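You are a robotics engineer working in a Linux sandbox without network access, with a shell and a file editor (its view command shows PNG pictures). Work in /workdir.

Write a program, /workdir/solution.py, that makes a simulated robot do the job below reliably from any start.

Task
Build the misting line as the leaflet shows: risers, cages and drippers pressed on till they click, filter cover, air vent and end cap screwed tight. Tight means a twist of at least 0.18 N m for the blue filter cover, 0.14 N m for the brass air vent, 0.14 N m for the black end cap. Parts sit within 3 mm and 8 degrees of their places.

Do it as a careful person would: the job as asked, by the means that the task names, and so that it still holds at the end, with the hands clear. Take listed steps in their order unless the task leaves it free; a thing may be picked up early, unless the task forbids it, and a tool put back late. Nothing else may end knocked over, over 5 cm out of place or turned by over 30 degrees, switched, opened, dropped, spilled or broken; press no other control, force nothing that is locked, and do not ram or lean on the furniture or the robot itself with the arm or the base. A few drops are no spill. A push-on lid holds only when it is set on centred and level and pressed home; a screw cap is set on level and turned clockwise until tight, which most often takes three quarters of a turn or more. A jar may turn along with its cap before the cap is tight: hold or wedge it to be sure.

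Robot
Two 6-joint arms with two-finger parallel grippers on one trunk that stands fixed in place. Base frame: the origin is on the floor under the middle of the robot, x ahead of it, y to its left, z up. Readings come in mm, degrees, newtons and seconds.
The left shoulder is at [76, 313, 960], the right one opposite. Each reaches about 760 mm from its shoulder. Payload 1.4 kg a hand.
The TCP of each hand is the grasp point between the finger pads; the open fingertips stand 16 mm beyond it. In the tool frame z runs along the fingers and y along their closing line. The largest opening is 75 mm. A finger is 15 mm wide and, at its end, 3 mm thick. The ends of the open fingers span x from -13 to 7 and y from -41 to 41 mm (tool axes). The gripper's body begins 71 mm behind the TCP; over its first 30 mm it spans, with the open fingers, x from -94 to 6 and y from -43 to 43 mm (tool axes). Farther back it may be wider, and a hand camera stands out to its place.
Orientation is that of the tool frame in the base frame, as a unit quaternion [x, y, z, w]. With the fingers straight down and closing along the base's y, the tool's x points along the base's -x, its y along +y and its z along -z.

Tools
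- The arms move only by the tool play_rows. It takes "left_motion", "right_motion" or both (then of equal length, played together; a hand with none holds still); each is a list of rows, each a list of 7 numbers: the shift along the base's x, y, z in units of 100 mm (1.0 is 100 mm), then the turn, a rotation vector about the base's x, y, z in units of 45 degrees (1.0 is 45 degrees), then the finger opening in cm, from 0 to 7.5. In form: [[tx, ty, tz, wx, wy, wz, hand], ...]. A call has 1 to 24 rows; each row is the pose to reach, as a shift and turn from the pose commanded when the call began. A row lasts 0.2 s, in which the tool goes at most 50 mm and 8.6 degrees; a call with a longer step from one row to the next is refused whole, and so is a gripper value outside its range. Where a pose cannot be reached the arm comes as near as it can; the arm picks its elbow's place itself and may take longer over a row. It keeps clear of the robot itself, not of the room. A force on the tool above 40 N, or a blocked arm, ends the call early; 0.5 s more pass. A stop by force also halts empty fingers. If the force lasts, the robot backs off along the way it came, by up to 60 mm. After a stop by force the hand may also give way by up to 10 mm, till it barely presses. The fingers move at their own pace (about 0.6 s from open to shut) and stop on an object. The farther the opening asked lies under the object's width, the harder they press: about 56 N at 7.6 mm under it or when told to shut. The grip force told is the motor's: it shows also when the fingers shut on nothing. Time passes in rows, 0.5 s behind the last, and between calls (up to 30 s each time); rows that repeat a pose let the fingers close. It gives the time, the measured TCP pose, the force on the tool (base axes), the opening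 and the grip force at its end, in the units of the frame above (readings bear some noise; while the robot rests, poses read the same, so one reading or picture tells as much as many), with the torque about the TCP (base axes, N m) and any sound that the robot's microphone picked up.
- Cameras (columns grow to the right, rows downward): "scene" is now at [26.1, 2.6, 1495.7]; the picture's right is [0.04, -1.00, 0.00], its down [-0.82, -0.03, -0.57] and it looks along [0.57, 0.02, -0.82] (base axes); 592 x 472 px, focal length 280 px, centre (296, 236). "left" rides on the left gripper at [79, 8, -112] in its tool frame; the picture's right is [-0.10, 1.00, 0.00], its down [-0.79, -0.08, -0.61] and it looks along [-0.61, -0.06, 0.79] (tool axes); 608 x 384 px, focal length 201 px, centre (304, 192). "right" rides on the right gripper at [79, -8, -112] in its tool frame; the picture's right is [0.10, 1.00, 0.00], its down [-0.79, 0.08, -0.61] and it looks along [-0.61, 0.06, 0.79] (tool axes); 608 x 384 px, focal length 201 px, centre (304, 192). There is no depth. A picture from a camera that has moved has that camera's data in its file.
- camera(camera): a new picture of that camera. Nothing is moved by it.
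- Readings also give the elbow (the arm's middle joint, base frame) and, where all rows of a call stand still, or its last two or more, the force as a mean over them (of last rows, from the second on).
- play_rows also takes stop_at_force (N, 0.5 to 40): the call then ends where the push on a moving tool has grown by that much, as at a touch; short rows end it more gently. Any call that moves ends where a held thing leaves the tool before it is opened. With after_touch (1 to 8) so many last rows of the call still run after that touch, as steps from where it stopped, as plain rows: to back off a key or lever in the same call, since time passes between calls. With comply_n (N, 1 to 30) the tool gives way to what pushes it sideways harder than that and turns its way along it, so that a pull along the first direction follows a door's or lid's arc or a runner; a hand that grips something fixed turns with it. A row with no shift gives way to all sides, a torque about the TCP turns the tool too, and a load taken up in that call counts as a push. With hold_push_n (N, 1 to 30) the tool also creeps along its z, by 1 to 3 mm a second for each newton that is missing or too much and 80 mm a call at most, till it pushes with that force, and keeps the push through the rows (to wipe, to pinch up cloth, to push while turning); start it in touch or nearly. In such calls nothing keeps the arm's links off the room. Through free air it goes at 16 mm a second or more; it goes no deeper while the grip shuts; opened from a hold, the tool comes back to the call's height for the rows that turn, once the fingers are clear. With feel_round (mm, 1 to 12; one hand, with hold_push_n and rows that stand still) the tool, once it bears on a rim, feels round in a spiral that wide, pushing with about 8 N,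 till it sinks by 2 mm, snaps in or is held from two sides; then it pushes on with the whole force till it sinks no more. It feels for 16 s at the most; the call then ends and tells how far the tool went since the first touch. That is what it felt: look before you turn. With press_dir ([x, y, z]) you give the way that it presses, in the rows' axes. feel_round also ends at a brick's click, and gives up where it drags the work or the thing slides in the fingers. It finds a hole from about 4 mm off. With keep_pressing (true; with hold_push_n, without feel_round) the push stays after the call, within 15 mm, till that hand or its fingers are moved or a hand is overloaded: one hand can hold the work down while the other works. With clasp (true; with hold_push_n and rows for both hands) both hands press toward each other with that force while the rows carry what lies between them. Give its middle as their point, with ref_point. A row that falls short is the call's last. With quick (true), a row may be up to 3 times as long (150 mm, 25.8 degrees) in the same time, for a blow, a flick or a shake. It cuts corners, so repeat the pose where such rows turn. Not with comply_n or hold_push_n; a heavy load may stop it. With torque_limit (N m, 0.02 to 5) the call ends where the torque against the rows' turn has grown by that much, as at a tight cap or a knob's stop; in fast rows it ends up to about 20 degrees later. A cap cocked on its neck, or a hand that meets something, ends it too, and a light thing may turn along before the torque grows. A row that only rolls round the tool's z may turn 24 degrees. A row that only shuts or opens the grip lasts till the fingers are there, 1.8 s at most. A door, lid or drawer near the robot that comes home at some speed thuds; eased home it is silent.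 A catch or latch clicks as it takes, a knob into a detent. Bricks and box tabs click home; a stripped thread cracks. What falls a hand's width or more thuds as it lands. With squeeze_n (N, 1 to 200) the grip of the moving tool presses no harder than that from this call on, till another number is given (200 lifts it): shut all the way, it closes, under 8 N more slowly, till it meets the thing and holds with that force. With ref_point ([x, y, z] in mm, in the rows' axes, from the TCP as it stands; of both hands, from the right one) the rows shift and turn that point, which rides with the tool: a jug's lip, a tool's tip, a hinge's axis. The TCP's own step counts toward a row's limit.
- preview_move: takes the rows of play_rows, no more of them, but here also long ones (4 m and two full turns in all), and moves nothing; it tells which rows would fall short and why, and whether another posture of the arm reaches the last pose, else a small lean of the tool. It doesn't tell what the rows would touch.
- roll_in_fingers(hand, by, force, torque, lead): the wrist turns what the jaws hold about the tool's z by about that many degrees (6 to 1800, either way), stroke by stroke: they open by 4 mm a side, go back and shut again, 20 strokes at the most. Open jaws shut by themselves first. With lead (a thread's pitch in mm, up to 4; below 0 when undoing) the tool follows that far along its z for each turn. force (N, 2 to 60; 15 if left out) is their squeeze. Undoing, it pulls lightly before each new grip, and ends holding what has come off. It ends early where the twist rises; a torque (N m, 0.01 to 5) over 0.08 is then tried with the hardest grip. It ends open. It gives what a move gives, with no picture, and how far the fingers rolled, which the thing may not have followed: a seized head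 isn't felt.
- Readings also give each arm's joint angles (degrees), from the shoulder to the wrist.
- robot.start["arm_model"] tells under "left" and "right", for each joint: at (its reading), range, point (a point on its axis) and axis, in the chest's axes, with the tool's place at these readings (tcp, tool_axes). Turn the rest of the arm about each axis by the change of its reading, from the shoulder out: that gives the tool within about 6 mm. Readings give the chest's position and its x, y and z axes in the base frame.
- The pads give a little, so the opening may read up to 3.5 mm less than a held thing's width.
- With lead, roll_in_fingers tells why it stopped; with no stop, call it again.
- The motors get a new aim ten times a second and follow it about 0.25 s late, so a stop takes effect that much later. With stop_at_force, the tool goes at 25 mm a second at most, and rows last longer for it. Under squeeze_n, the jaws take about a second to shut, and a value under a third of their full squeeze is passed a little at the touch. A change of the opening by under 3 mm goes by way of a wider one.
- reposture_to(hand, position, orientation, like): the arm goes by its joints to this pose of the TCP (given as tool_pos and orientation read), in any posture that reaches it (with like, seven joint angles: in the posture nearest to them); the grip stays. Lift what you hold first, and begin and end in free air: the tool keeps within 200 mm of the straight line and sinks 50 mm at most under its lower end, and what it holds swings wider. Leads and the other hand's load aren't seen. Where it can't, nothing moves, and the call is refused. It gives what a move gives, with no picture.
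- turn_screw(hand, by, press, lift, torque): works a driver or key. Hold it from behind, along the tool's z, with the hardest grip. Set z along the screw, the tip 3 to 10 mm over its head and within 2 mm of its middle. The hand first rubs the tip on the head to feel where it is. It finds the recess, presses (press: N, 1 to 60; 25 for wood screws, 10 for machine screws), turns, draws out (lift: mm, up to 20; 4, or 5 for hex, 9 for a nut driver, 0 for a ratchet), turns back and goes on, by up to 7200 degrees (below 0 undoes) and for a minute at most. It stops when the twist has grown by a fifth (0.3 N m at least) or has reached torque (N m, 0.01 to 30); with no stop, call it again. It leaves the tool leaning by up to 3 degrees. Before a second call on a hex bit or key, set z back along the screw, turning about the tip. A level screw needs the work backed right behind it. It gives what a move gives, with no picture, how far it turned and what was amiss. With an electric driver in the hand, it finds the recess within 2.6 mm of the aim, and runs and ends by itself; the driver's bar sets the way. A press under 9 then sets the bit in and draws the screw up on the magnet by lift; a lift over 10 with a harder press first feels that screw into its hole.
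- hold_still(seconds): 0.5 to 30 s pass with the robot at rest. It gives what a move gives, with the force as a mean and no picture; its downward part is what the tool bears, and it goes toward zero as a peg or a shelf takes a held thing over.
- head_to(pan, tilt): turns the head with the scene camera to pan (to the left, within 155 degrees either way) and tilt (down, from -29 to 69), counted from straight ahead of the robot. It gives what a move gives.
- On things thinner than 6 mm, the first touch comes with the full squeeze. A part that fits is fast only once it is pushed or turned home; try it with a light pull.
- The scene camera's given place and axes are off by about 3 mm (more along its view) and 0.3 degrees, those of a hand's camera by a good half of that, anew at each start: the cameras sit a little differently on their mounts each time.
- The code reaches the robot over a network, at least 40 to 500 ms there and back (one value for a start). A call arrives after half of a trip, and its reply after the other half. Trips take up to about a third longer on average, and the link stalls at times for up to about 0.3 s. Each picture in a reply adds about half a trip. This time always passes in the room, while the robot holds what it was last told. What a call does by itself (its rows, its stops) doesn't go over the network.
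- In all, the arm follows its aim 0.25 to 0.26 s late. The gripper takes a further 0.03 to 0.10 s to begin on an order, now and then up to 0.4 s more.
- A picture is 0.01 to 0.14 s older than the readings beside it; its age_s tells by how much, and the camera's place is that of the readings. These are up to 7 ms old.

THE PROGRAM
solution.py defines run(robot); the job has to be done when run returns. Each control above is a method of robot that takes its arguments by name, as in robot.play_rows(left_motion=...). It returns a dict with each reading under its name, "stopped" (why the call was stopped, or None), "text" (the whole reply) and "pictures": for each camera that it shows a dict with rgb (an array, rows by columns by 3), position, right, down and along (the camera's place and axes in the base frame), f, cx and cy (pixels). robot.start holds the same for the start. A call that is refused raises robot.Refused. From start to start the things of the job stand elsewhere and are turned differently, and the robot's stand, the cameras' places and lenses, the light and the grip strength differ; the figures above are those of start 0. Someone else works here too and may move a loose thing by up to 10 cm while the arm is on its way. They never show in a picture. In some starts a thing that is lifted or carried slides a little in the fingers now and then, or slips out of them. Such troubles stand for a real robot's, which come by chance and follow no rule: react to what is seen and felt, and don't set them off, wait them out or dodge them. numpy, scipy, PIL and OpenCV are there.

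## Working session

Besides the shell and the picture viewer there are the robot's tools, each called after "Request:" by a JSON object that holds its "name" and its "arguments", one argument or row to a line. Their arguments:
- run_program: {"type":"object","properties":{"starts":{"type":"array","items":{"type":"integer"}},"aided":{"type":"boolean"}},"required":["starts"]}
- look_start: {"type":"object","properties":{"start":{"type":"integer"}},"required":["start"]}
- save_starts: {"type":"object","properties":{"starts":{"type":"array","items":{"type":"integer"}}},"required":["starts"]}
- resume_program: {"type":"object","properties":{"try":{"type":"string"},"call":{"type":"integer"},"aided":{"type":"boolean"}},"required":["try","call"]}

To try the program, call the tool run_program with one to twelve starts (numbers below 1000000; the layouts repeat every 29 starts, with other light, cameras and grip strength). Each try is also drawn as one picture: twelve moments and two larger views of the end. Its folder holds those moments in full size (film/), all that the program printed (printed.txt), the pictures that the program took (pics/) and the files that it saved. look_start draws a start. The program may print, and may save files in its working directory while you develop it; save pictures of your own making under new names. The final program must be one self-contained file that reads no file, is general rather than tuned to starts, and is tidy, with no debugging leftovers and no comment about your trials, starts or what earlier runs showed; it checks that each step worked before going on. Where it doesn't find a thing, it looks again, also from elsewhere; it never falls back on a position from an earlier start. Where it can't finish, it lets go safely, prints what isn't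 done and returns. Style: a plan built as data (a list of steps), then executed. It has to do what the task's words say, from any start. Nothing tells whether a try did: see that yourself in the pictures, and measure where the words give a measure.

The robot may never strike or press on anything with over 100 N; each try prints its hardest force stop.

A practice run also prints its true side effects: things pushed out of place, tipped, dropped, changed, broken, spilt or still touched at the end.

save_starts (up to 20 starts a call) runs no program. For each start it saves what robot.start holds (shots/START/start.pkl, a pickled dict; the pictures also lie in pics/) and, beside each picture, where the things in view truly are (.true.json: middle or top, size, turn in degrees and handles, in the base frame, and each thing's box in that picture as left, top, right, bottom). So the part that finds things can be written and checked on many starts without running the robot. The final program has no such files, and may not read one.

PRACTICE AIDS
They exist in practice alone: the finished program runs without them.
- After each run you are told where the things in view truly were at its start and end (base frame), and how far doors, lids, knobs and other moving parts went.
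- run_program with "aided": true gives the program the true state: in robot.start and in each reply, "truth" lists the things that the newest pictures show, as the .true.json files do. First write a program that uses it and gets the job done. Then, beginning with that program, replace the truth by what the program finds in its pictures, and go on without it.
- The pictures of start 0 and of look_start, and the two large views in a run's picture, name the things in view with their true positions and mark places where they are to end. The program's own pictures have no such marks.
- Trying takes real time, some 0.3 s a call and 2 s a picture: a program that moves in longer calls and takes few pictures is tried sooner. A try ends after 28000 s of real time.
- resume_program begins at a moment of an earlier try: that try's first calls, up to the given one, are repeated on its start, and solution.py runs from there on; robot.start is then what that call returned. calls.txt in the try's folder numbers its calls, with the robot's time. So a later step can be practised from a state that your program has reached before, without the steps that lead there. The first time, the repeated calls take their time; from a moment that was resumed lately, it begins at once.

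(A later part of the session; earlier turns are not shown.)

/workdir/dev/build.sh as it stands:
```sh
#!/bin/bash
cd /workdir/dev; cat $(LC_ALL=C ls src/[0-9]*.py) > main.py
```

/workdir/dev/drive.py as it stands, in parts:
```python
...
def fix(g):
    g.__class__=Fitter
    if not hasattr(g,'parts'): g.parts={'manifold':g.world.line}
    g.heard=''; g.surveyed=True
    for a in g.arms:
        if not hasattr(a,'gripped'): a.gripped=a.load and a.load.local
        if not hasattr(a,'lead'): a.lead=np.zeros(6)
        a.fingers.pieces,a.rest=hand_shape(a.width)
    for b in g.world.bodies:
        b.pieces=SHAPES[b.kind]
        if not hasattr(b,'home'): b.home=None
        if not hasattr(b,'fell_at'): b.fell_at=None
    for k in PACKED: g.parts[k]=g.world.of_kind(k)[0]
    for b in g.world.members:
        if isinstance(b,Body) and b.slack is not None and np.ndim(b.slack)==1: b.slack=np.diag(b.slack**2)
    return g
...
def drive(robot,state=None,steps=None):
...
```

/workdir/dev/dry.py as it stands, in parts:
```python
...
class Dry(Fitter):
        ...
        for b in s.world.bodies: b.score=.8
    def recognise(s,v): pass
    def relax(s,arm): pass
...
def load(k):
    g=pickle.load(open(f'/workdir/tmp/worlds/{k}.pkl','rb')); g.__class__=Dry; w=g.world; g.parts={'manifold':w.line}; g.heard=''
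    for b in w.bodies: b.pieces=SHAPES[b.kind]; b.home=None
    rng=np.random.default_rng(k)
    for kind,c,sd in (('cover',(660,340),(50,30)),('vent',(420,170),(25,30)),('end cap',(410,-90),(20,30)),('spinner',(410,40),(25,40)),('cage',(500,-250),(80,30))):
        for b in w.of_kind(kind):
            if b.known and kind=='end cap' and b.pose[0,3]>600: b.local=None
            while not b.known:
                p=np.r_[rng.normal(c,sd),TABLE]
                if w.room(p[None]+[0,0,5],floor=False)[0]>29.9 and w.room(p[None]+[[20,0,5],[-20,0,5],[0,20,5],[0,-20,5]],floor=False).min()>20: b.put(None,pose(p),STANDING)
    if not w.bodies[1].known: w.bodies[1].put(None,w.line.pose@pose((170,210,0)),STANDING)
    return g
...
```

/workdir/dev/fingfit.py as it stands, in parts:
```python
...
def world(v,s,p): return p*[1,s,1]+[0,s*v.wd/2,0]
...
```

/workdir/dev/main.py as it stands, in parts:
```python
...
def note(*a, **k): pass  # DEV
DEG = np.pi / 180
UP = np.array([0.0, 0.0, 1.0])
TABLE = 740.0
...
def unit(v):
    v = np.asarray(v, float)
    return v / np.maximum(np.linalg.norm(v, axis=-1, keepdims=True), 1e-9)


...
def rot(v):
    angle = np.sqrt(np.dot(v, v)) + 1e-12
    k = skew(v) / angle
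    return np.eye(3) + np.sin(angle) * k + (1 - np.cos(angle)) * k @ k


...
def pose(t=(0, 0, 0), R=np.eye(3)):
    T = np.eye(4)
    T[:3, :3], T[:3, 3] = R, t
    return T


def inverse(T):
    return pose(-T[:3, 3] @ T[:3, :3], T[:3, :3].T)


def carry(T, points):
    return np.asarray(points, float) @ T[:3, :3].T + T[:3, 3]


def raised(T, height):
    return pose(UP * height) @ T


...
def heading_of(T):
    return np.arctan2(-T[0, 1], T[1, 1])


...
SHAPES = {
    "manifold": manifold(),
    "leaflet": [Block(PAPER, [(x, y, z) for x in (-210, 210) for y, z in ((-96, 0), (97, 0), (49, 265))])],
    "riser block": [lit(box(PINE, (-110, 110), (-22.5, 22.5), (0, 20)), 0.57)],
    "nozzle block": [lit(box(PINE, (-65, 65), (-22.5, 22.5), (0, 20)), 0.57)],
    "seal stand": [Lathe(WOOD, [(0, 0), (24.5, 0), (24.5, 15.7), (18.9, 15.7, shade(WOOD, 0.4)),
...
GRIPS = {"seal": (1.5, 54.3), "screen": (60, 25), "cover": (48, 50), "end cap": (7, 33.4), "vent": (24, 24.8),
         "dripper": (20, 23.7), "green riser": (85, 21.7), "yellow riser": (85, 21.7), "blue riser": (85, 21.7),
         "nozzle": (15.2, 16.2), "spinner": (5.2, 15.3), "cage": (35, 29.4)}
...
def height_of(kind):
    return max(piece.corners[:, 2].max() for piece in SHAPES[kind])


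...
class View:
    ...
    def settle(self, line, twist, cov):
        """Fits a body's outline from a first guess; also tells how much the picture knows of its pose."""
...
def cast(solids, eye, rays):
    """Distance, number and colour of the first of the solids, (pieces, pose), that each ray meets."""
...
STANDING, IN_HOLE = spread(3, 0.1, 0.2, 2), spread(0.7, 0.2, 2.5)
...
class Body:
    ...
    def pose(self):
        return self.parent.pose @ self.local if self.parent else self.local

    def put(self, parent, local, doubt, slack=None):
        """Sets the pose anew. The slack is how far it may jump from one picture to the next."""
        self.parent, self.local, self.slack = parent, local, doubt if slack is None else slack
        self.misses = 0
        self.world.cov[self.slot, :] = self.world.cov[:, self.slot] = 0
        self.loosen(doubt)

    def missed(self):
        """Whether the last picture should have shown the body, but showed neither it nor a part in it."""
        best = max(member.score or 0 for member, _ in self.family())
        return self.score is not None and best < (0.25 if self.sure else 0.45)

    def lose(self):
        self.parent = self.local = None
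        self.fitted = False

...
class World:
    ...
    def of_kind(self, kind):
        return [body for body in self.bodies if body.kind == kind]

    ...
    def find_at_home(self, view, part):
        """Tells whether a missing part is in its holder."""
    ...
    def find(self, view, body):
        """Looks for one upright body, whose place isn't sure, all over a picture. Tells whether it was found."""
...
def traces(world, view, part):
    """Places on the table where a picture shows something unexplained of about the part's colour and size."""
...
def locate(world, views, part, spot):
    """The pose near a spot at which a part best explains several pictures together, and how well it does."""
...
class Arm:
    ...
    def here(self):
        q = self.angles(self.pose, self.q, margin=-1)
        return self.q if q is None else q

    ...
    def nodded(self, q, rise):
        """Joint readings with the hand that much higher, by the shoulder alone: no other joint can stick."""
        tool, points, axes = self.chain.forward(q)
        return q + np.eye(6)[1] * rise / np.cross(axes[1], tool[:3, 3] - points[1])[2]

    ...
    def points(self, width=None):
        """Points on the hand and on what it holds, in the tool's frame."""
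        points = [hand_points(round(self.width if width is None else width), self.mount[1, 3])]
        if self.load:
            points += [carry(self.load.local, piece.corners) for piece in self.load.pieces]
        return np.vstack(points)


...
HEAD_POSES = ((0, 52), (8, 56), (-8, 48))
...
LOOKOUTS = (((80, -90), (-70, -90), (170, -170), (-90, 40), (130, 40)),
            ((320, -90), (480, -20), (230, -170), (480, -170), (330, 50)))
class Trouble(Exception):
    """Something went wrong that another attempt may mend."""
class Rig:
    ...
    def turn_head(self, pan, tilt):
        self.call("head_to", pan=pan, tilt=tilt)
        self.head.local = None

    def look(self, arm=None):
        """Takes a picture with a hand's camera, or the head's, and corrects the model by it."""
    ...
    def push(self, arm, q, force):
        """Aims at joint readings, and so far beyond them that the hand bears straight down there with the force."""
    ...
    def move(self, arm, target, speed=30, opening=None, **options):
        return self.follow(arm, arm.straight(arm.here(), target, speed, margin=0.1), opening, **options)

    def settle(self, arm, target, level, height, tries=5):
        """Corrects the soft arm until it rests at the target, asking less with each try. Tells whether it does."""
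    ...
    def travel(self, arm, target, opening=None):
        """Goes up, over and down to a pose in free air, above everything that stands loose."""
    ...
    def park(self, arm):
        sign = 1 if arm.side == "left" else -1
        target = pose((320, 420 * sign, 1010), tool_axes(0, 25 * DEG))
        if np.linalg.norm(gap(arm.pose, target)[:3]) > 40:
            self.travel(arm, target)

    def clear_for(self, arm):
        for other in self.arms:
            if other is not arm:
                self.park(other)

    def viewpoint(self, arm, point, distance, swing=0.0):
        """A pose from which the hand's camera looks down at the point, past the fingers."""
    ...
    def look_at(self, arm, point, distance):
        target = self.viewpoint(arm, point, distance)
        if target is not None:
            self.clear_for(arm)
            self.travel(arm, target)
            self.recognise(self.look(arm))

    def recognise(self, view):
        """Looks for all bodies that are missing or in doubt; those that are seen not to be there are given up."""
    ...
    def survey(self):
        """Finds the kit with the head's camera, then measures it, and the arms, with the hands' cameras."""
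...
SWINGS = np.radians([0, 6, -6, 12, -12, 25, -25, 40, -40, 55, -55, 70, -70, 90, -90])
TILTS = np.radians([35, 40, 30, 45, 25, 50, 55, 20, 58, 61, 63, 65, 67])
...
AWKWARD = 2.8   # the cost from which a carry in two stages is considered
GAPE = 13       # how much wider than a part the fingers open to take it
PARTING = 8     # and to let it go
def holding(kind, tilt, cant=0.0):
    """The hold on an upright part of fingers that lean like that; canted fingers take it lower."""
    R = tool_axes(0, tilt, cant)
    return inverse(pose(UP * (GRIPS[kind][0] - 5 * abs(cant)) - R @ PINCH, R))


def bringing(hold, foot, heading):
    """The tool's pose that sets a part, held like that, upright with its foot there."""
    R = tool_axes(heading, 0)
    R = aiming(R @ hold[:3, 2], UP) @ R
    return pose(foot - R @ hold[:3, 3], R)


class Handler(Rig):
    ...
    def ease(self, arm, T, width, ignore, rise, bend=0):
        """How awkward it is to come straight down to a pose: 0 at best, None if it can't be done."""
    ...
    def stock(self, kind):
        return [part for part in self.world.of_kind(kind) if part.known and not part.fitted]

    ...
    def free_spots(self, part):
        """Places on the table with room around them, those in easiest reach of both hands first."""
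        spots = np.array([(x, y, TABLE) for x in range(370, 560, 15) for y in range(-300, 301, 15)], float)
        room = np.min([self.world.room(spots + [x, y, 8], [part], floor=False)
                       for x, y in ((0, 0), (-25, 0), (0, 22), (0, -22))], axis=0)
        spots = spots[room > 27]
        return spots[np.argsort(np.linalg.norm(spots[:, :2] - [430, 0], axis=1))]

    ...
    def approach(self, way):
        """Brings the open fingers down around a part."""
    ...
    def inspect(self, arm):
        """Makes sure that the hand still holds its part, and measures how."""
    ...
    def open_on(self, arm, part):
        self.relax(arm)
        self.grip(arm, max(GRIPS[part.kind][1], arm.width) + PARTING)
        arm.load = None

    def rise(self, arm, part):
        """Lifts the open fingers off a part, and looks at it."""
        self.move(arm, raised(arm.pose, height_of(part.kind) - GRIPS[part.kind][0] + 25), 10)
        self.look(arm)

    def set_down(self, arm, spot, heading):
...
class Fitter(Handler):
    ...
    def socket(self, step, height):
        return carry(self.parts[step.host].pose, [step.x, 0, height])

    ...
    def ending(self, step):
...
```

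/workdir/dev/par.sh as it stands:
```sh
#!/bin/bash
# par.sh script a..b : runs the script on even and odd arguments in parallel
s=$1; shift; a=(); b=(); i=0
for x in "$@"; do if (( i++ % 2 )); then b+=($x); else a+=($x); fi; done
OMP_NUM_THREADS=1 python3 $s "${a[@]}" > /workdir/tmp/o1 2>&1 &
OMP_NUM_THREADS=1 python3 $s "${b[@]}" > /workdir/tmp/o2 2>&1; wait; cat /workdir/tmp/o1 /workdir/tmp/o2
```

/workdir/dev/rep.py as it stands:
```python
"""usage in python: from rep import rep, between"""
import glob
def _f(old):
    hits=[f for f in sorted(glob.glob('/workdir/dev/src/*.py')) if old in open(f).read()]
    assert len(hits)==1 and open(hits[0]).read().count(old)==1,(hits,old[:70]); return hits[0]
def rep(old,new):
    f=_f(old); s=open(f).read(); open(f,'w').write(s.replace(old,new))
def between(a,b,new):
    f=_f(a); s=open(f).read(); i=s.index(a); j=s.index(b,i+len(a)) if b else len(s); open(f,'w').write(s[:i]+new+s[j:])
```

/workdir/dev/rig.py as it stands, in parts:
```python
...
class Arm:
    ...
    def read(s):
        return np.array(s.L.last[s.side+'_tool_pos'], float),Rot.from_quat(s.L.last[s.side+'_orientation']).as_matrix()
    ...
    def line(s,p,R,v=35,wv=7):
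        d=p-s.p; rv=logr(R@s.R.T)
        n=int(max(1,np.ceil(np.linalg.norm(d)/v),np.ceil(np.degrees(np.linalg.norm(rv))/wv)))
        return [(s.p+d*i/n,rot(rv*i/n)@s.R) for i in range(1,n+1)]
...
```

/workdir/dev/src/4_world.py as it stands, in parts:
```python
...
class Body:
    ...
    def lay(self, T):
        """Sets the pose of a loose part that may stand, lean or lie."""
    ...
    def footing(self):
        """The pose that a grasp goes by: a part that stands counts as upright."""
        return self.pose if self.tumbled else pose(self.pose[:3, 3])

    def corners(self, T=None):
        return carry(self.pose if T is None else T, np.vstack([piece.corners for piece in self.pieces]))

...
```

```bash
cd /workdir/dev; python3 - <<'P'
from rep import rep, between
rep('''        self.tumbled, self.fell_at = False, None    # it lies or leans; it is missing since it fell there
''','''        self.tumbled = False        # it is known, and lies or leans
        self.fallen, self.lost_at = False, np.array([550, 0, TABLE])    # it is missing, and may lie any way
''')
rep('self.misses, self.tumbled, self.fell_at = 0, False, None','self.misses, self.tumbled, self.fallen = 0, False, False')
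rep('''    def lose(self):
        if self.held or self.tumbled:
            self.fell_at = self.pose[:3, 3]
''','''    def lose(self, fallen=False):
        self.fallen, self.lost_at = fallen or self.tumbled, self.pose[:3, 3]
''')
rep('part.fell_at[:2]','part.lost_at[:2]')
rep('''        if T[2, 2] > np.cos(10 * DEG):
''','''        off = self.home and self.home[0].known and inverse(self.home[0].pose @ self.home[1]) @ T
        if np.ndim(off) and np.linalg.norm(off[:3, 3]) < 3 and off[2, 2] > np.cos(8 * DEG):
            self.put(*self.home, IN_HOLE)
        elif T[2, 2] > np.cos(10 * DEG):
''')
# rig
between('''    def look_at(self, arm, point, distance):
''','''    def recognise(''','''    def look_at(self, arm, point, distance, swing=0.0):
        target = self.viewpoint(arm, point, distance, swing)
        if target is None:
            return None
        self.clear_for(arm)
        self.travel(arm, target)
        return self.recognise(self.look(arm))

''')
rep('def viewpoint(self, arm, point, distance, swing=0.0):','def viewpoint(self, arm, point, distance, swing):')
between('''        for body in loose:
            if body.home:
''','''    def survey(''','''        for body in loose:
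            if body.fallen or body.tumbled and body.known:
                continue
            if body.home:
                if body.local is None and body.home[0].known and not world.find_at_home(view, body):
                    world.find(view, body)
            elif not body.known or body.missed() or not (body.sure or body.parent):
                world.find(view, body)
        return view

''')
# handling
rep('''CANTS = np.radians([0, -30, 30])
''','''ANY_TILTS = np.radians([side * tilt for tilt in (90, 75, 105, 60, 120, 50, 135, 150, 35) for side in (1, -1)])
CANTS = np.radians([0, -30, 30])
''')
between('''    def stance(self, arm, part, hold, foot''','''    def way(''','''    @staticmethod
    def headings(arm, hold, place):
        """The headings to try for a part at a place, the cheapest first, each with its cost."""
        ahead = arm.chain.heading(place[:3, 3])
        if place[2, 2] == 1:
            return [(0.25 * abs(swing), ahead + swing + np.arctan(hold[1, 2] / hold[0, 2])) for swing in SWINGS]
        poses = [(place @ bringing(hold, 0, heading), heading) for heading in np.radians(range(0, 360, 7))]
        return sorted((2 * abs(T[2, 1]) + 0.25 * np.arccos(np.cos(heading_of(T) - ahead)), heading)
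                      for T, heading in poses if T[2, 2] < -0.35 and abs(T[2, 1]) < 0.45)

    def stance(self, arm, part, hold, place, gape=GAPE, rise=40):
        """The cost and the heading of the best way to hold the part at a place, or None."""
        best = None
        for cost, heading in self.headings(arm, hold, place):
            if best and cost > best[0]:
                break
            awkward = self.ease(arm, place @ bringing(hold, 0, heading), GRIPS[part.kind][1] + gape, [part], rise)
            if awkward is not None and (not best or cost + awkward < best[0]):
                best = (cost + awkward, heading)
        return best

''')
between('''    def way(self, parts, ending''','''            start, part = min(''','''    def way(self, parts, ending, source=None, cant=0.0, tilts=TILTS):
        """The best Way to carry one of the parts; ending(arm, part, hold) gives the stance at the far end."""
        best = None
        for tilt, arm in itertools.product(tilts, self.arms):
            cost, hold = 0.6 * abs(abs(tilt) - tilts[0]), holding(parts[0].kind, tilt, cant)
            if best and cost > best.cost:
                continue
            starts = [(self.stance(arm, part, hold, part.footing() if source is None else source), part)
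                      for part in parts]
''')
between('''    def search(self, kind):
''','''    def approach(''','''    def views(self):
        """Pictures of the table: with the head's camera, and then from one place after another with the hands'."""
        for pan, tilt in HEAD_POSES:
            for arm in self.arms:
                self.park(arm)
            self.turn_head(pan, tilt)
            yield self.recognise(self.look())
        for arm, spots in zip(self.arms, LOOKOUTS):
            yield from filter(None, (self.look_at(arm, carry(self.world.line.pose, [*spot, 0]), 230) for spot in spots))

    def search(self, kind):
        """Looks around until there is a part of a kind to take, and until any that has fallen is found."""
        parts, examined = self.world.of_kind(kind), []
        for view in self.views():
            for part in parts:
                spots = [spot for spot in (traces(view, part) if part.fallen else [])
                         if all(np.linalg.norm(spot - other) > 25 for other in examined)]
                for spot in spots[:2]:
                    if part.fallen:
                        examined.append(spot)
                        self.examine(part, spot)
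            if self.stock(kind) and not any(part.fallen for part in parts):
                return
        for part in parts:
            part.fallen = not part.known
        raise Trouble(f"a {kind} isn't in sight")

    def examine(self, part, spot):
        """Looks at a spot from several sides, to see whether a fallen part is there, and how it lies."""
        views, clear = [], 0
        arms = sorted(self.arms, key=lambda arm: np.linalg.norm(arm.chain.points[0] - spot))
        for arm, swing in itertools.product(arms, np.radians([-40, 0, 40, -70, 70, -20, 20])):
            view = self.look_at(arm, spot, 190, swing) if clear < 3 else None
            if view:
                views.append(view)
                to = spot - view.pose[:3, 3]
                clear += cast(view.solids, view.pose[:3, 3], unit([to]))[0][0] > np.linalg.norm(to) - 20
        place = locate(views, part, spot) if len(views) > 1 else None
        note('examine', spot=spot, views=len(views), found=place is not None, fit=np.array(part.dbg[1:]) if len(views) > 1 else None, foot=place if place is None else place[:3, 3], axis=place if place is None else place[:3, 2])  # DEV
        if place is not None:
            part.lay(place)

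    def free_places(self, part, lying=False):
        """Poses for a part on the table with room around them, those in easiest reach of both hands first."""
        spots = np.array([(x, y, TABLE) for x in range(370, 560, 15) for y in range(-300, 301, 15)], float)
        room = np.min([self.world.room(spots + [x, y, 8], [part], floor=False)
                       for x, y in ((0, 0), (-25, 0), (0, 22), (0, -22))], axis=0)
        spots = spots[room > 27]
        for spot in spots[np.argsort(np.linalg.norm(spots[:, :2] - [430, 0], axis=1))][::5]:
            if not lying:
                yield pose(spot)
            for yaw in range(0, 360, 45) if lying else ():
                T = pose(R=rot(UP * yaw * DEG) @ rot([0, 90 * DEG, 0])) @ pose(-UP * height_of(part.kind) / 2)
                T = pose(spot - UP * part.corners(T)[:, 2].min()) @ T
                if self.world.room(part.corners(T), [part], floor=False).min() > 12:
                    yield T

    def route(self, parts, ending):
        """The best Way for one of the parts. Where one carry is too awkward, it ends at a place on the table."""
        best, stop = self.way(parts, ending), None
        least = best.cost if best else np.inf
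        for cant, part in itertools.product(CANTS, parts):
            tilts = ANY_TILTS if part.tumbled else TILTS
            if least > AWKWARD and self.way([part], lambda *_: (0, 0), None, cant, tilts):
                for place in itertools.chain(self.free_places(part), self.free_places(part, True) if part.tumbled else ()):
                    first = self.way([part], lambda arm, _, hold: self.stance(arm, part, hold, place), None, cant, tilts)
                    second = first and self.way([part], ending, place)
                    if second:
                        cost = first.cost + second.cost + 0.5 + abs(cant)
                        if cost < least:
                            best, stop, least = first, place, cost
                        break
        if best is None:
            raise Trouble(f"no way to bring a {parts[0].kind} to its place")
        return best, stop

''')
rep('''        part, arm, (pinch, width) = way.part, way.arm, GRIPS[way.part.kind]
        above = height_of(part.kind) - pinch + 22

        def target(height=0.0):
            return bringing(way.hold, part.pose[:3, 3] + UP * height, way.start)
''','''        part, arm, width = way.part, way.arm, GRIPS[way.part.kind][1]
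        above = headroom(part) + 22

        def target(height=0.0):
            return raised(part.footing() @ bringing(way.hold, 0, way.start), height)
''')
rep('''class Handler(Rig):''','''def headroom(part):
    """How far a part rises above its pinch."""
    return part.corners(part.footing())[:, 2].max() - carry(part.footing(), UP * GRIPS[part.kind][0])[2]


class Handler(Rig):''')
rep('height_of(part.kind) - GRIPS[part.kind][0] + 25','headroom(part) + 25')
rep('''        if abs(arm.width + 1.4 - GRIPS[part.kind][1]) > (6 if canted else 2.4):''','''        if abs(arm.width + 1.4 - GRIPS[part.kind][1]) > (2.4 if fit_to_insert(way.hold) else 8):''')
rep('''def headroom(part):''','''def fit_to_insert(hold):
    """Whether a hold is square, and from the part's top."""
    return abs(hold[1, 2]) < 0.1 and hold[0, 2] < 0 and hold[2, 2] < -0.3


def headroom(part):''')
between('''    def set_down(self, arm, spot, heading):''','''        self.rise(arm, part)''','''    def set_down(self, arm, place, heading):
        def target(height):
            return raised(place @ bringing(part.local, 0, heading), height)

        part = arm.load
        self.travel(arm, target(22))
        self.inspect(arm)
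        self.move(arm, target(3), 8)
        self.settle(arm, target(2), 3, 2)
        self.push(arm, arm.nodded(arm.here(), TABLE - part.corners()[:, 2].min()), 1.5)
        self.open_on(arm, part)
        part.lay(pose([*part.pose[:2, 3], place[2, 3]], place[:3, :3]))
''')
# job
rep('self.stance(arm, part, hold, self.socket(step, step.seat), PARTING, rise)','self.stance(arm, part, hold, pose(self.socket(step, step.seat)), PARTING, rise)')
rep('abs(arm.load.local[1, 2]) < 0.1 and self.ending','fit_to_insert(arm.load.local) and self.ending')
rep('''            parts = self.stock(step.kind) or self.search(step.kind)
            way, spot = self.route(parts, self.ending(step))
''','''            if not self.stock(step.kind) or any(part.fallen for part in self.world.of_kind(step.kind)):
                self.search(step.kind)
            way, place = self.route(self.stock(step.kind), self.ending(step))
''')
rep('''            if spot is None:
                return way.arm, way.end
            self.set_down(way.arm, spot, way.end)''','''            if place is None:
                return way.arm, way.end
            self.set_down(way.arm, place, way.end)''')
rep('''*way[4:]]), spot=spot)''','''*way[4:]]), place=place if place is None else np.r_[place[:3, 3], place[:3, 2]], sign=-way.hold[0, 2])''')
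rep('''        for spot in self.free_spots(part):
            stance = self.stance(arm, part, part.local, spot)
            if stance:
                return self.set_down(arm, spot, stance[1])''','''        for place in itertools.chain(self.free_places(part), self.free_places(part, True)):
            stance = self.stance(arm, part, part.local, place)
            if stance:
                return self.set_down(arm, place, stance[1])''')
rep('''        if part.missed():
            part.lose()
''','''        if part.missed():
            part.lose(fallen=True)
''')
rep('arm.load.lose()','arm.load.lose(fallen=True)')
P
./build.sh; python3 - <<'P'
import re
s=open('/workdir/dev/drive.py').read()
s=s.replace("if not hasattr(b,'fell_at'): b.fell_at=None","for k,v in (('fallen',False),('tumbled',False),('lost_at',np.array([550,0,740.]))):\n            if not hasattr(b,k): setattr(b,k,v)")
open('/workdir/dev/drive.py','w').write(s)
s=open('/workdir/dev/dry.py').read()
s=s.replace("for b in w.bodies: b.pieces=SHAPES[b.kind]; b.home=None","for b in w.bodies: b.pieces=SHAPES[b.kind]; b.home=None; b.fallen=b.tumbled=False").replace("def recognise(s,v): pass","def recognise(s,v): return v")
open('/workdir/dev/dry.py','w').write(s)
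P
python3 -c "
import main,numpy as np
for t in (35,60,90,120,-60): print(t,main.holding('cage',t*main.DEG)[:3,2].round(2))"; time ./par.sh dry.py 4 15 2 0
```

```text
35 [-0.57  0.   -0.82]
60 [-0.87  0.   -0.5 ]
90 [-1.  0. -0.]
120 [-0.87  0.    0.5 ]
-60 [ 0.87  0.   -0.5 ]
4 33s/6 [-326.  443.] elb [38. 64. 67. 76.] cover l50..$1.1<120> | end cap r40..$1.1<110> | vent l40.+25$2.5<50> | blue cage r63c+36+43$1.4 r55..
2 28s/3 [-394.  435.] elb [41. 61. 67. 76.] cover l55..$1.6<120> | end cap r45..$1.1<110> | vent l40.+25$2.5<50> | blue cage r61..$1.4
15 32s/4 [-389.  391.] elb [32. 63. 68. 76.] cover l45..$1.1<120> | end cap r40..$1.1<110> | vent l40.+25$2.5<50> | blue cage r63c+36+43$2.1 r55..
0 27s/3 [-382.  429.] elb [61. 68. 69. 77.] cover l45..$1.1<120> | end cap r45..$1.1<120> | vent l40.+25$2.7<45>
real	1m1.858s
user	2m0.393s
sys	0m0.096s
```

```bash
cd /workdir; ls; ls dev dev/src tmp | head -150; wc -l dev/src/* solution.py; cmp solution.py tmp/final_v1.py && echo same
```

```text
dev
pics
runs
shots
solution.py
start0
tmp
dev:
__pycache__
b3.py
build.sh
bundle.py
bundle2.py
calib.py
close.py
drive.py
dry.py
exp.py
final.sh
fingfit.py
geo.py
grip.py
harness.py
jfit.py
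jlog.py
kfit.py
kfit2.py
kin.py
main.py
mkcache.py
mkworlds.py
ov.py
par.sh
parshapes.py
plot.py
refilter.py
rep.py
rig.py
shapefit.py
src
stiff.py
summ.py
tcol.py
tdrop.py
tfind.py
tleaf.py
tloc.py
tsurvey.py

dev/src:
1_geometry.py
2_kit.py
3_vision.py
4_world.py
4a_fallen.py
5_arm.py
6_rig.py
7_handling.py
8_job.py

tmp:
005_start22.png
005_start6.png
a.png
b.png
b6.pkl
bb.pkl
bb2.pkl
cache
crop.py
drops.py
dropsheet.py
e1.py
e2.py
e3.py
e4.py
exp_drop.py
far.py
far2.py
final_v1.py
grip.pkl
hist.py
hist2.py
jq.py
lg.py
mon.txt
multi.py
o1
o2
ovb.py
q.py
q2.py
sheet.py
solution_drive.py
src_025
src_v1
sw.py
sw2.py
t1.py
t2.py
t3.py
td0.npy
td0.pkl
td1.npy
td1.pkl
td2.npy
td3.npy
td3.pkl
td5.npy
td6.npy
td6.pkl
td7.npy
td8.npy
tdsheet.py
tr.py
tr_025_start3.pkl
tr_025_start5.pkl
ts.py
v.py
worlds
   220 dev/src/1_geometry.py
   114 dev/src/2_kit.py
   208 dev/src/3_vision.py
   297 dev/src/4_world.py
    99 dev/src/4a_fallen.py
   216 dev/src/5_arm.py
   212 dev/src/6_rig.py
   249 dev/src/7_handling.py
   325 dev/src/8_job.py
  1727 solution.py
  3667 total
same
```

```bash
cd /workdir/dev; cat src/1_geometry.py src/2_kit.py
```

```text
"""Builds the misting line of the leaflet.

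The program keeps a model of the table: every part as a simple solid, and the
errors of both arms and all cameras.  A Kalman filter corrects it with the
outlines in each picture.  PLAN, at the end, lists the steps.
Lengths are in mm, angles in radians unless a name says otherwise.
"""
import copy
import functools
import itertools
from collections import namedtuple

import cv2
import numpy as np
from scipy.optimize import minimize
from scipy.spatial import ConvexHull
from scipy.spatial.transform import Rotation

def note(*a, **k): pass  # DEV
DEG = np.pi / 180
UP = np.array([0.0, 0.0, 1.0])
OVER = np.diag([1.0, -1.0, -1.0])       # upside down
TABLE = 740.0


# ---------------------------------------------------------------- poses

def unit(v):
    v = np.asarray(v, float)
    return v / np.maximum(np.linalg.norm(v, axis=-1, keepdims=True), 1e-9)


def skew(v):
    return np.array([[0, -v[2], v[1]], [v[2], 0, -v[0]], [-v[1], v[0], 0]])


def rot(v):
    angle = np.sqrt(np.dot(v, v)) + 1e-12
    k = skew(v) / angle
    return np.eye(3) + np.sin(angle) * k + (1 - np.cos(angle)) * k @ k


def turn_of(R):
    return Rotation.from_matrix(R).as_rotvec()


def aiming(a, b):
    """The shortest rotation that takes direction a to direction b."""
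    axis = np.cross(a, b)
    return rot(unit(axis) * np.arctan2(np.linalg.norm(axis), np.dot(a, b)))


def pose(t=(0, 0, 0), R=np.eye(3)):
    T = np.eye(4)
    T[:3, :3], T[:3, 3] = R, t
    return T


def inverse(T):
    return pose(-T[:3, 3] @ T[:3, :3], T[:3, :3].T)


def carry(T, points):
    return np.asarray(points, float) @ T[:3, :3].T + T[:3, 3]


def raised(T, height):
    return pose(UP * height) @ T


def adjoint(T):
    R = T[:3, :3]
    return np.block([[R, skew(T[:3, 3]) @ R], [0 * R, R]])


def gap(A, B):
    """Shift and turn that lead from pose A to pose B."""
    return np.r_[B[:3, 3] - A[:3, 3], turn_of(B[:3, :3] @ A[:3, :3].T)]


def moved(T, step):
    return pose(T[:3, 3] + step[:3], rot(step[3:]) @ T[:3, :3])


def swung(T, point, angle):
    """The pose turned about the plumb line through a point."""
    return pose(point, rot(UP * angle)) @ pose(-point) @ T


def tool_axes(heading, tilt, cant=0.0):
    """Fingers leaning by tilt from straight down: toward the heading and closing level, or cant to its left."""
    return rot(UP * (heading + cant)) @ rot([0, -tilt, 0]) @ rot(-UP * cant) @ np.diag([-1.0, 1.0, -1.0])


def heading_of(T):
    return np.arctan2(-T[0, 1], T[1, 1])


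def spread(level, height, lean, yaw=0.0):
    """The covariance of a pose, from deviations in mm and degrees."""
    return np.diag([level, level, height, lean * DEG, lean * DEG, yaw * DEG]) ** 2


# ---------------------------------------------------------------- solids

VAGUE = (np.nan,) * 3       # the colour of what hides things but has no usable outline


class Lathe:
    """A solid of revolution; its profile (r, z[, colour]) runs out, up and in."""

    sky = 0.28      # how much brighter its top is than its sides

    def __init__(self, colour, profile, at=(0, 0, 0), R=np.eye(3)):
        self.at, self.R, self.tone = np.array(at, float), R, colour
        self.r, self.z = np.array([p[:2] for p in profile], float).T
        self.colours = np.array([p[2] if p[2:] else colour for p in profile[1:]], float)
        self.dr, self.dz = np.diff(self.r), np.diff(self.z)
        self.middle = self.at + R[:, 2] * (self.z.min() + self.z.max()) / 2
        self.size = np.hypot(self.r.max(), np.ptp(self.z) / 2)
        self.corners = np.vstack([self.circle(r, z, 12)[0] for r, z in zip(self.r, self.z)]) @ R.T + at

    @staticmethod
    def circle(r, z, count):
        a = np.arange(count) * 2 * np.pi / count
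        return np.c_[r * np.cos(a), r * np.sin(a), z + 0 * a], np.c_[-np.sin(a), np.cos(a), 0 * a]

    def hit(self, eye, rays):
        """Distance, colour and normal where each ray meets the solid."""
        o, d = (eye - self.at) @ self.R, rays @ self.R
        r0, z0, flat = self.r[:-1], self.z[:-1], self.dz == 0
        rise, run = np.where(flat, 1, self.dz), np.where(flat, self.dr, 1)
        k, dz = self.dr / rise, d[:, 2:] + 1e-12
        ro, oo = r0 + k * (o[2] - z0), o[:2] @ o[:2]
        dd, od = (d[:, :2] ** 2).sum(1)[:, None], (d[:, :2] @ o[:2])[:, None]
        a, b = dd - (k * dz) ** 2 + 1e-12, od - ro * k * dz
        root = b * b - a * (oo - ro * ro)
        t = np.where(flat, (z0 - o[2]) / dz, (-b - np.sign(rise) * np.sqrt(np.abs(root))) / a)
        f = np.where(flat, (np.sqrt(np.abs(oo + t * (2 * od + t * dd))) - r0) / run, (o[2] + t * dz - z0) / rise)
        t = np.where((f >= 0) & (f <= 1) & (t > 1) & (flat | (root > 0)), t, np.inf)
        face, t = t.argmin(1), t.min(1)
        out = unit(o[:2] + np.minimum(t, 1e4)[:, None] * d[:, :2])
        return t, self.colours[face], unit(np.c_[out * self.dz[face, None], -self.dr[face]]) @ self.R.T

    def outline(self, eye, step):
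        """Points and tangents of the rims and of the flanks as seen from eye."""
        e = (eye - self.at) @ self.R
        lines = [self.circle(r, z, int(min(2 * np.pi * r / step, 90)))
                 for r, z in zip(self.r, self.z) if r > step]
        for r, z, dr, dz in zip(self.r, self.z, self.dr, self.dz):
            count = int(min(dz / step + 0.3, 40))
            cosine = (r + dr / dz * (e[2] - z)) / np.hypot(e[0], e[1]) if count > 0 else 1
            if abs(cosine) < 1:
                for a in np.arctan2(e[1], e[0]) + np.arccos(cosine) * np.array([1, -1]):
                    out = np.array([np.cos(a), np.sin(a), 0])
                    lines.append(segment(r * out + z * UP, dr * out + dz * UP, count))
        return [(points @ self.R.T + self.at, along @ self.R.T) for points, along in lines]

    def distance(self, points):
        p = (points - self.at) @ self.R
        wall = self.dz > 0
        out = np.hypot(p[:, :1], p[:, 1:2]) - np.maximum(self.r[:-1], self.r[1:])[wall]
        beyond = np.maximum(self.z[:-1][wall] - p[:, 2:], p[:, 2:] - self.z[1:][wall])
        return np.where((out > 0) & (beyond > 0), np.hypot(out, beyond), np.maximum(out, beyond)).min(1)


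class Block:
    """A convex solid, given by its corners."""

    sky = 0.28

    def __init__(self, colour, corners):
        self.corners, self.tone = np.array(corners, float), colour
        self.planes = np.unique(ConvexHull(self.corners).equations.round(5), axis=0)
        on = np.abs(self.corners @ self.planes[:, :3].T + self.planes[:, 3]) < 0.01
        self.edges = [(a, b - a) for (a, i), (b, j) in itertools.combinations(zip(self.corners, on), 2)
                      if (i & j).sum() >= 2]
        self.middle = (self.corners.min(0) + self.corners.max(0)) / 2
        self.size = np.linalg.norm(self.corners - self.middle, axis=1).max()

    def hit(self, eye, rays):
        normals = self.planes[:, :3]
        facing = rays @ normals.T + 1e-12
        t = -(normals @ eye + self.planes[:, 3]) / facing
        enter = np.where(facing < 0, t, -np.inf)
        first = enter.max(1)
        first[(first > np.where(facing > 0, t, np.inf).min(1)) | (first < 1)] = np.inf
        return first, np.tile(np.array(self.tone, float), (len(rays), 1)), normals[enter.argmax(1)]

    def outline(self, eye, step):
        return [segment(start, run, int(min(np.linalg.norm(run) / step + 0.7, 50))) for start, run in self.edges]

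    def distance(self, points):
        return (points @ self.planes[:, :3].T + self.planes[:, 3]).max(1)


def segment(start, run, count):
    return start + (np.arange(count)[:, None] + 0.5) / max(count, 1) * run, np.tile(unit(run), (count, 1))


def box(colour, xs, ys, zs):
    return Block(colour, list(itertools.product(xs, ys, zs)))


def rod(colour, start, end, radius):
    run = np.subtract(end, start)
    length = np.linalg.norm(run)
    return Lathe(colour, [(0, 0), (radius, 0), (radius, length), (0, length)], start, aiming(UP, unit(run)))


def lit(piece, sky):
    piece = copy.copy(piece)
    piece.sky = sky
    return piece


def shade(colour, factor=0.3):
    return tuple(factor * c for c in colour)


# ---------------------------------------------------------------- the kit

RED, GREEN, BLUE, YELLOW = (185, 62, 55), (62, 135, 62), (62, 98, 172), (215, 180, 55)
ORANGE, BRASS, WOOD, NAVY = (215, 120, 52), (190, 138, 35), (185, 148, 98), (72, 102, 155)
WHITE, GREY, DARK, BLACK = (245, 243, 240), (140, 144, 148), (82, 85, 88), (58, 58, 58)
PINE, PAPER, TABLE_TOP = (160, 131, 92), (215, 212, 196), (150, 141, 124)

# Distance of each socket from the filter, along the line.
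FILTER, VENT, END = 0, 72, 400
GREEN_PORT, YELLOW_PORT, BLUE_PORT, RED_PORTS = 130, 190, 250, (303, 345)


def riser(colour):
    return [Lathe(colour, [(0, 0), (3.7, 0), (4.75, 1.5), (4.75, 13.8), (9.5, 13.8), (9.5, 19), (6.75, 19),
                           (6.75, 75.1), (14.7, 75.1), (14.7, 78.2), (10.9, 78.2), (10.9, 87.7), (7.15, 87.7),
                           (7.15, 78, shade(colour)), (0, 78, shade(colour))])]


def manifold():
    def neck(x, body, shoulder, thread, top, bore):
        return Lathe(DARK, [(0, 11.4), (body, 11.4), (body, shoulder), (thread, shoulder), (thread, top), (bore, top),
                            (bore, 45, shade(DARK)), (0, 45, shade(DARK))], (x, 0, 0))

    pieces = [box(shade(WOOD, 0.93), (-59.5, 439.5), (-42.1, 42.1), (0, 11.4)),
              rod(shade(DARK, 0.85), (0, 0, 30), (END, 0, 30), 12), rod(ORANGE, (-52, 0, 30), (0, 0, 30), 8.1),
              neck(FILTER, 26.8, 55.8, 19.7, 72, 13.5), neck(VENT, 12.9, 52, 7.05, 63.1, 4.3),
              neck(END, 16.65, 52, 10.65, 63.9, 7.8)]
    pieces += [box(WHITE, (x - 5, x + 5), (-16.8, 16.8), (11.4, 42.6)) for x in (101, 278)]
    for x, colour in zip((GREEN_PORT, YELLOW_PORT, BLUE_PORT) + RED_PORTS, (GREEN, YELLOW, BLUE, RED, RED)):
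        pieces.append(rod(DARK, (x - 13, 0, 30), (x + 13, 0, 30), 14.35))
        pieces.append(Lathe(colour, [(0, 30), (10.4, 30), (10.4, 62), (5.3, 62), (5.3, 48, shade(colour)),
                                     (0, 48, shade(colour))], (x, 0, 0)))
    return pieces


SHAPES = {
    "manifold": manifold(),
    "leaflet": [Block(PAPER, [(x, y, z) for x in (-210, 210) for y, z in ((-96, 0), (97, 0), (49, 265))])],
    "riser block": [lit(box(PINE, (-110, 110), (-22.5, 22.5), (0, 20)), 0.57)],
    "nozzle block": [lit(box(PINE, (-65, 65), (-22.5, 22.5), (0, 20)), 0.57)],
    "seal stand": [Lathe(WOOD, [(0, 0), (24.5, 0), (24.5, 15.7), (18.9, 15.7, shade(WOOD, 0.4)),
                                (18.9, 19, shade(WOOD, 0.5)), (0, 19)])],
    "seal": [Lathe((175, 70, 58), [(22, 0.4), (27.15, 0.4), (27.15, 3.9), (22, 3.9), (22, 0.4, shade(RED))])],
    "screen": [Lathe(WHITE, [(8.85, 0.5), (12.55, 0.5), (12.55, 7.2), (11.5, 7.2), (11.5, 63, (135, 133, 125)),
                             (12.55, 63), (12.55, 69.9), (8.85, 69.9), (8.85, 0.5, shade(WHITE))])],
    "cover": [Lathe(NAVY, [(0, 0), (27.4, 0), (27.4, 19), (25.5, 19), (24.5, 69.1), (20, 78),
                           (0, 78, shade(NAVY, 1.2))])],
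    "end cap": [Lathe(BLACK, [(0, 0), (16.7, 0), (16.7, 16.9), (0, 16.9, shade(BLACK, 1.2))])],
    "vent": [Lathe(BRASS, [(0, 0), (13.45, 0), (13.45, 13.2), (12.5, 13.2), (12.5, 33.6), (5, 38), (5, 43.9),
                          (0, 43.9)])],
    "dripper": [Lathe(RED, [(0, 0), (3.7, 0), (4.75, 1.5), (4.75, 14.4), (11.9, 14.4), (11.9, 26.3), (3.1, 26.3),
                            (2.3, 35.6, BLACK), (0, 35.6, BLACK)])],
    "green riser": riser(GREEN),
    "yellow riser": riser(YELLOW),
    "blue riser": riser(BLUE),
    "nozzle": [Lathe(ORANGE, [(0, 0), (5.5, 0), (7, 2), (7, 10.2), (8.1, 10.2), (8.1, 20), (2.45, 20),
                              (2.45, 26.3), (1.3, 28.1), (0, 28.1)])],
    "spinner": [Lathe(WHITE, [(3.05, 0), (7.6, 0), (7.6, 10.1, shade(WHITE, 0.76)), (3.05, 10.1),
                              (3.05, 0, shade(WHITE))])],
    "cage": [Lathe(shade(GREY, 0.9), [(11.5, 0), (14.5, 0), (14.5, 8.7), (11.5, 8.7), (11.5, 0, shade(GREY, 0.45))]),
             Lathe(GREY, [(0, 32.8), (14.65, 32.8), (14.65, 41), (12.4, 42.7, shade(GREY, 1.15)),
                          (0, 42.7, shade(GREY, 1.15))])],
}

# The parts that come in holders, each with the place of its foot there, and those that stand on the table.
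PACKED = {"riser block": [("yellow riser", -90, 6), ("blue riser", -45, 6), ("green riser", 0, 6),
                          ("dripper", 45, 6), ("dripper", 90, 6)],
          "nozzle block": [("nozzle", x, 14) for x in (-43.3, 0, 43.3)],
          "seal stand": [("seal", 0, 15.7)]}
LOOSE = ["cover", "vent", "screen"] + ["cage"] * 3 + ["end cap"] + ["spinner"] * 3
REVERSIBLE = ("seal", "screen", "spinner")
YAWS = {"manifold": range(-130, -49, 3), "leaflet": range(-130, -49, 4), "riser block": range(0, 360, 6),
        "nozzle block": range(0, 180, 7)}


# How each part is held: the height on it of the pinch between the fingertips, and its width there.
GRIPS = {"seal": (1.5, 54.3), "screen": (60, 25), "cover": (48, 50), "end cap": (7, 33.4), "vent": (24, 24.8),
         "dripper": (20, 23.7), "green riser": (85, 21.7), "yellow riser": (85, 21.7), "blue riser": (85, 21.7),
         "nozzle": (15.2, 16.2), "spinner": (5.2, 15.3), "cage": (35, 29.4)}
PINCH = np.array([2.5, 0, 13])      # in the tool's frame


def height_of(kind):
    return max(piece.corners[:, 2].max() for piece in SHAPES[kind])


def hand_shape(width):
    """The two fingers, and the rest of the hand that its camera sees, in the tool's frame."""
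    def slab(colour, side, rows):
        return Block(colour, [(x, side * (width / 2 + y), z) for z, far, outer in rows
                              for x in (6.2, far) for y in (0.155 - 0.049 * z, outer)])

    fingers = [slab(BLACK, side, rows) for side in (1, -1) for rows in (
        [(15, -1.9, 2.85), (8, -11.7, 4.05), (-5, -24.3, 6.3), (-12, -30, 7.5)], [(-12, -30, 7.5), (-44, -56, 20.7)])]
    rest = [slab(VAGUE, side, [(-43, -60, 22), (-71, -94, 33)]) for side in (1, -1)]
    rest += [box(VAGUE, (-94, 9), (-46, 46), (-102, -57)), rod(VAGUE, (-44, 0, -240), (-44, 0, -100), 33)]
    return fingers, rest


@functools.lru_cache(maxsize=None)
def hand_points(width, lens_y):
    """Points on the edges and faces of the whole hand, to test it for room."""
    fingers, rest = hand_shape(width)
    backs = [Block(VAGUE, [(x, side * (width / 2 + y), z) for x, z, outer in ((-7, 15, 3), (-21, 0, 6), (-94, -56, 26))
                           for y in (2, outer)] + [(6, side * (width / 2 + 2), -56)]) for side in (1, -1)]
    lens = Block(VAGUE, [(x, lens_y + side * y, z) for side in (1, -1)
                         for x, y, z in ((68, 25, -118), (88, 10, -104), (103, 6, -123), (85, 25, -138))])
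    blocks = fingers + backs + rest[:3] + [lens, box(VAGUE, (-15, 75), (-18, 18), (-129, -117))]
    lines = [(block.corners, None) for block in blocks]
    for block in blocks:
        lines += block.outline(None, 4 if block in fingers else 10)
    return np.vstack([points for points, _ in lines] + [rest[3].corners])
```

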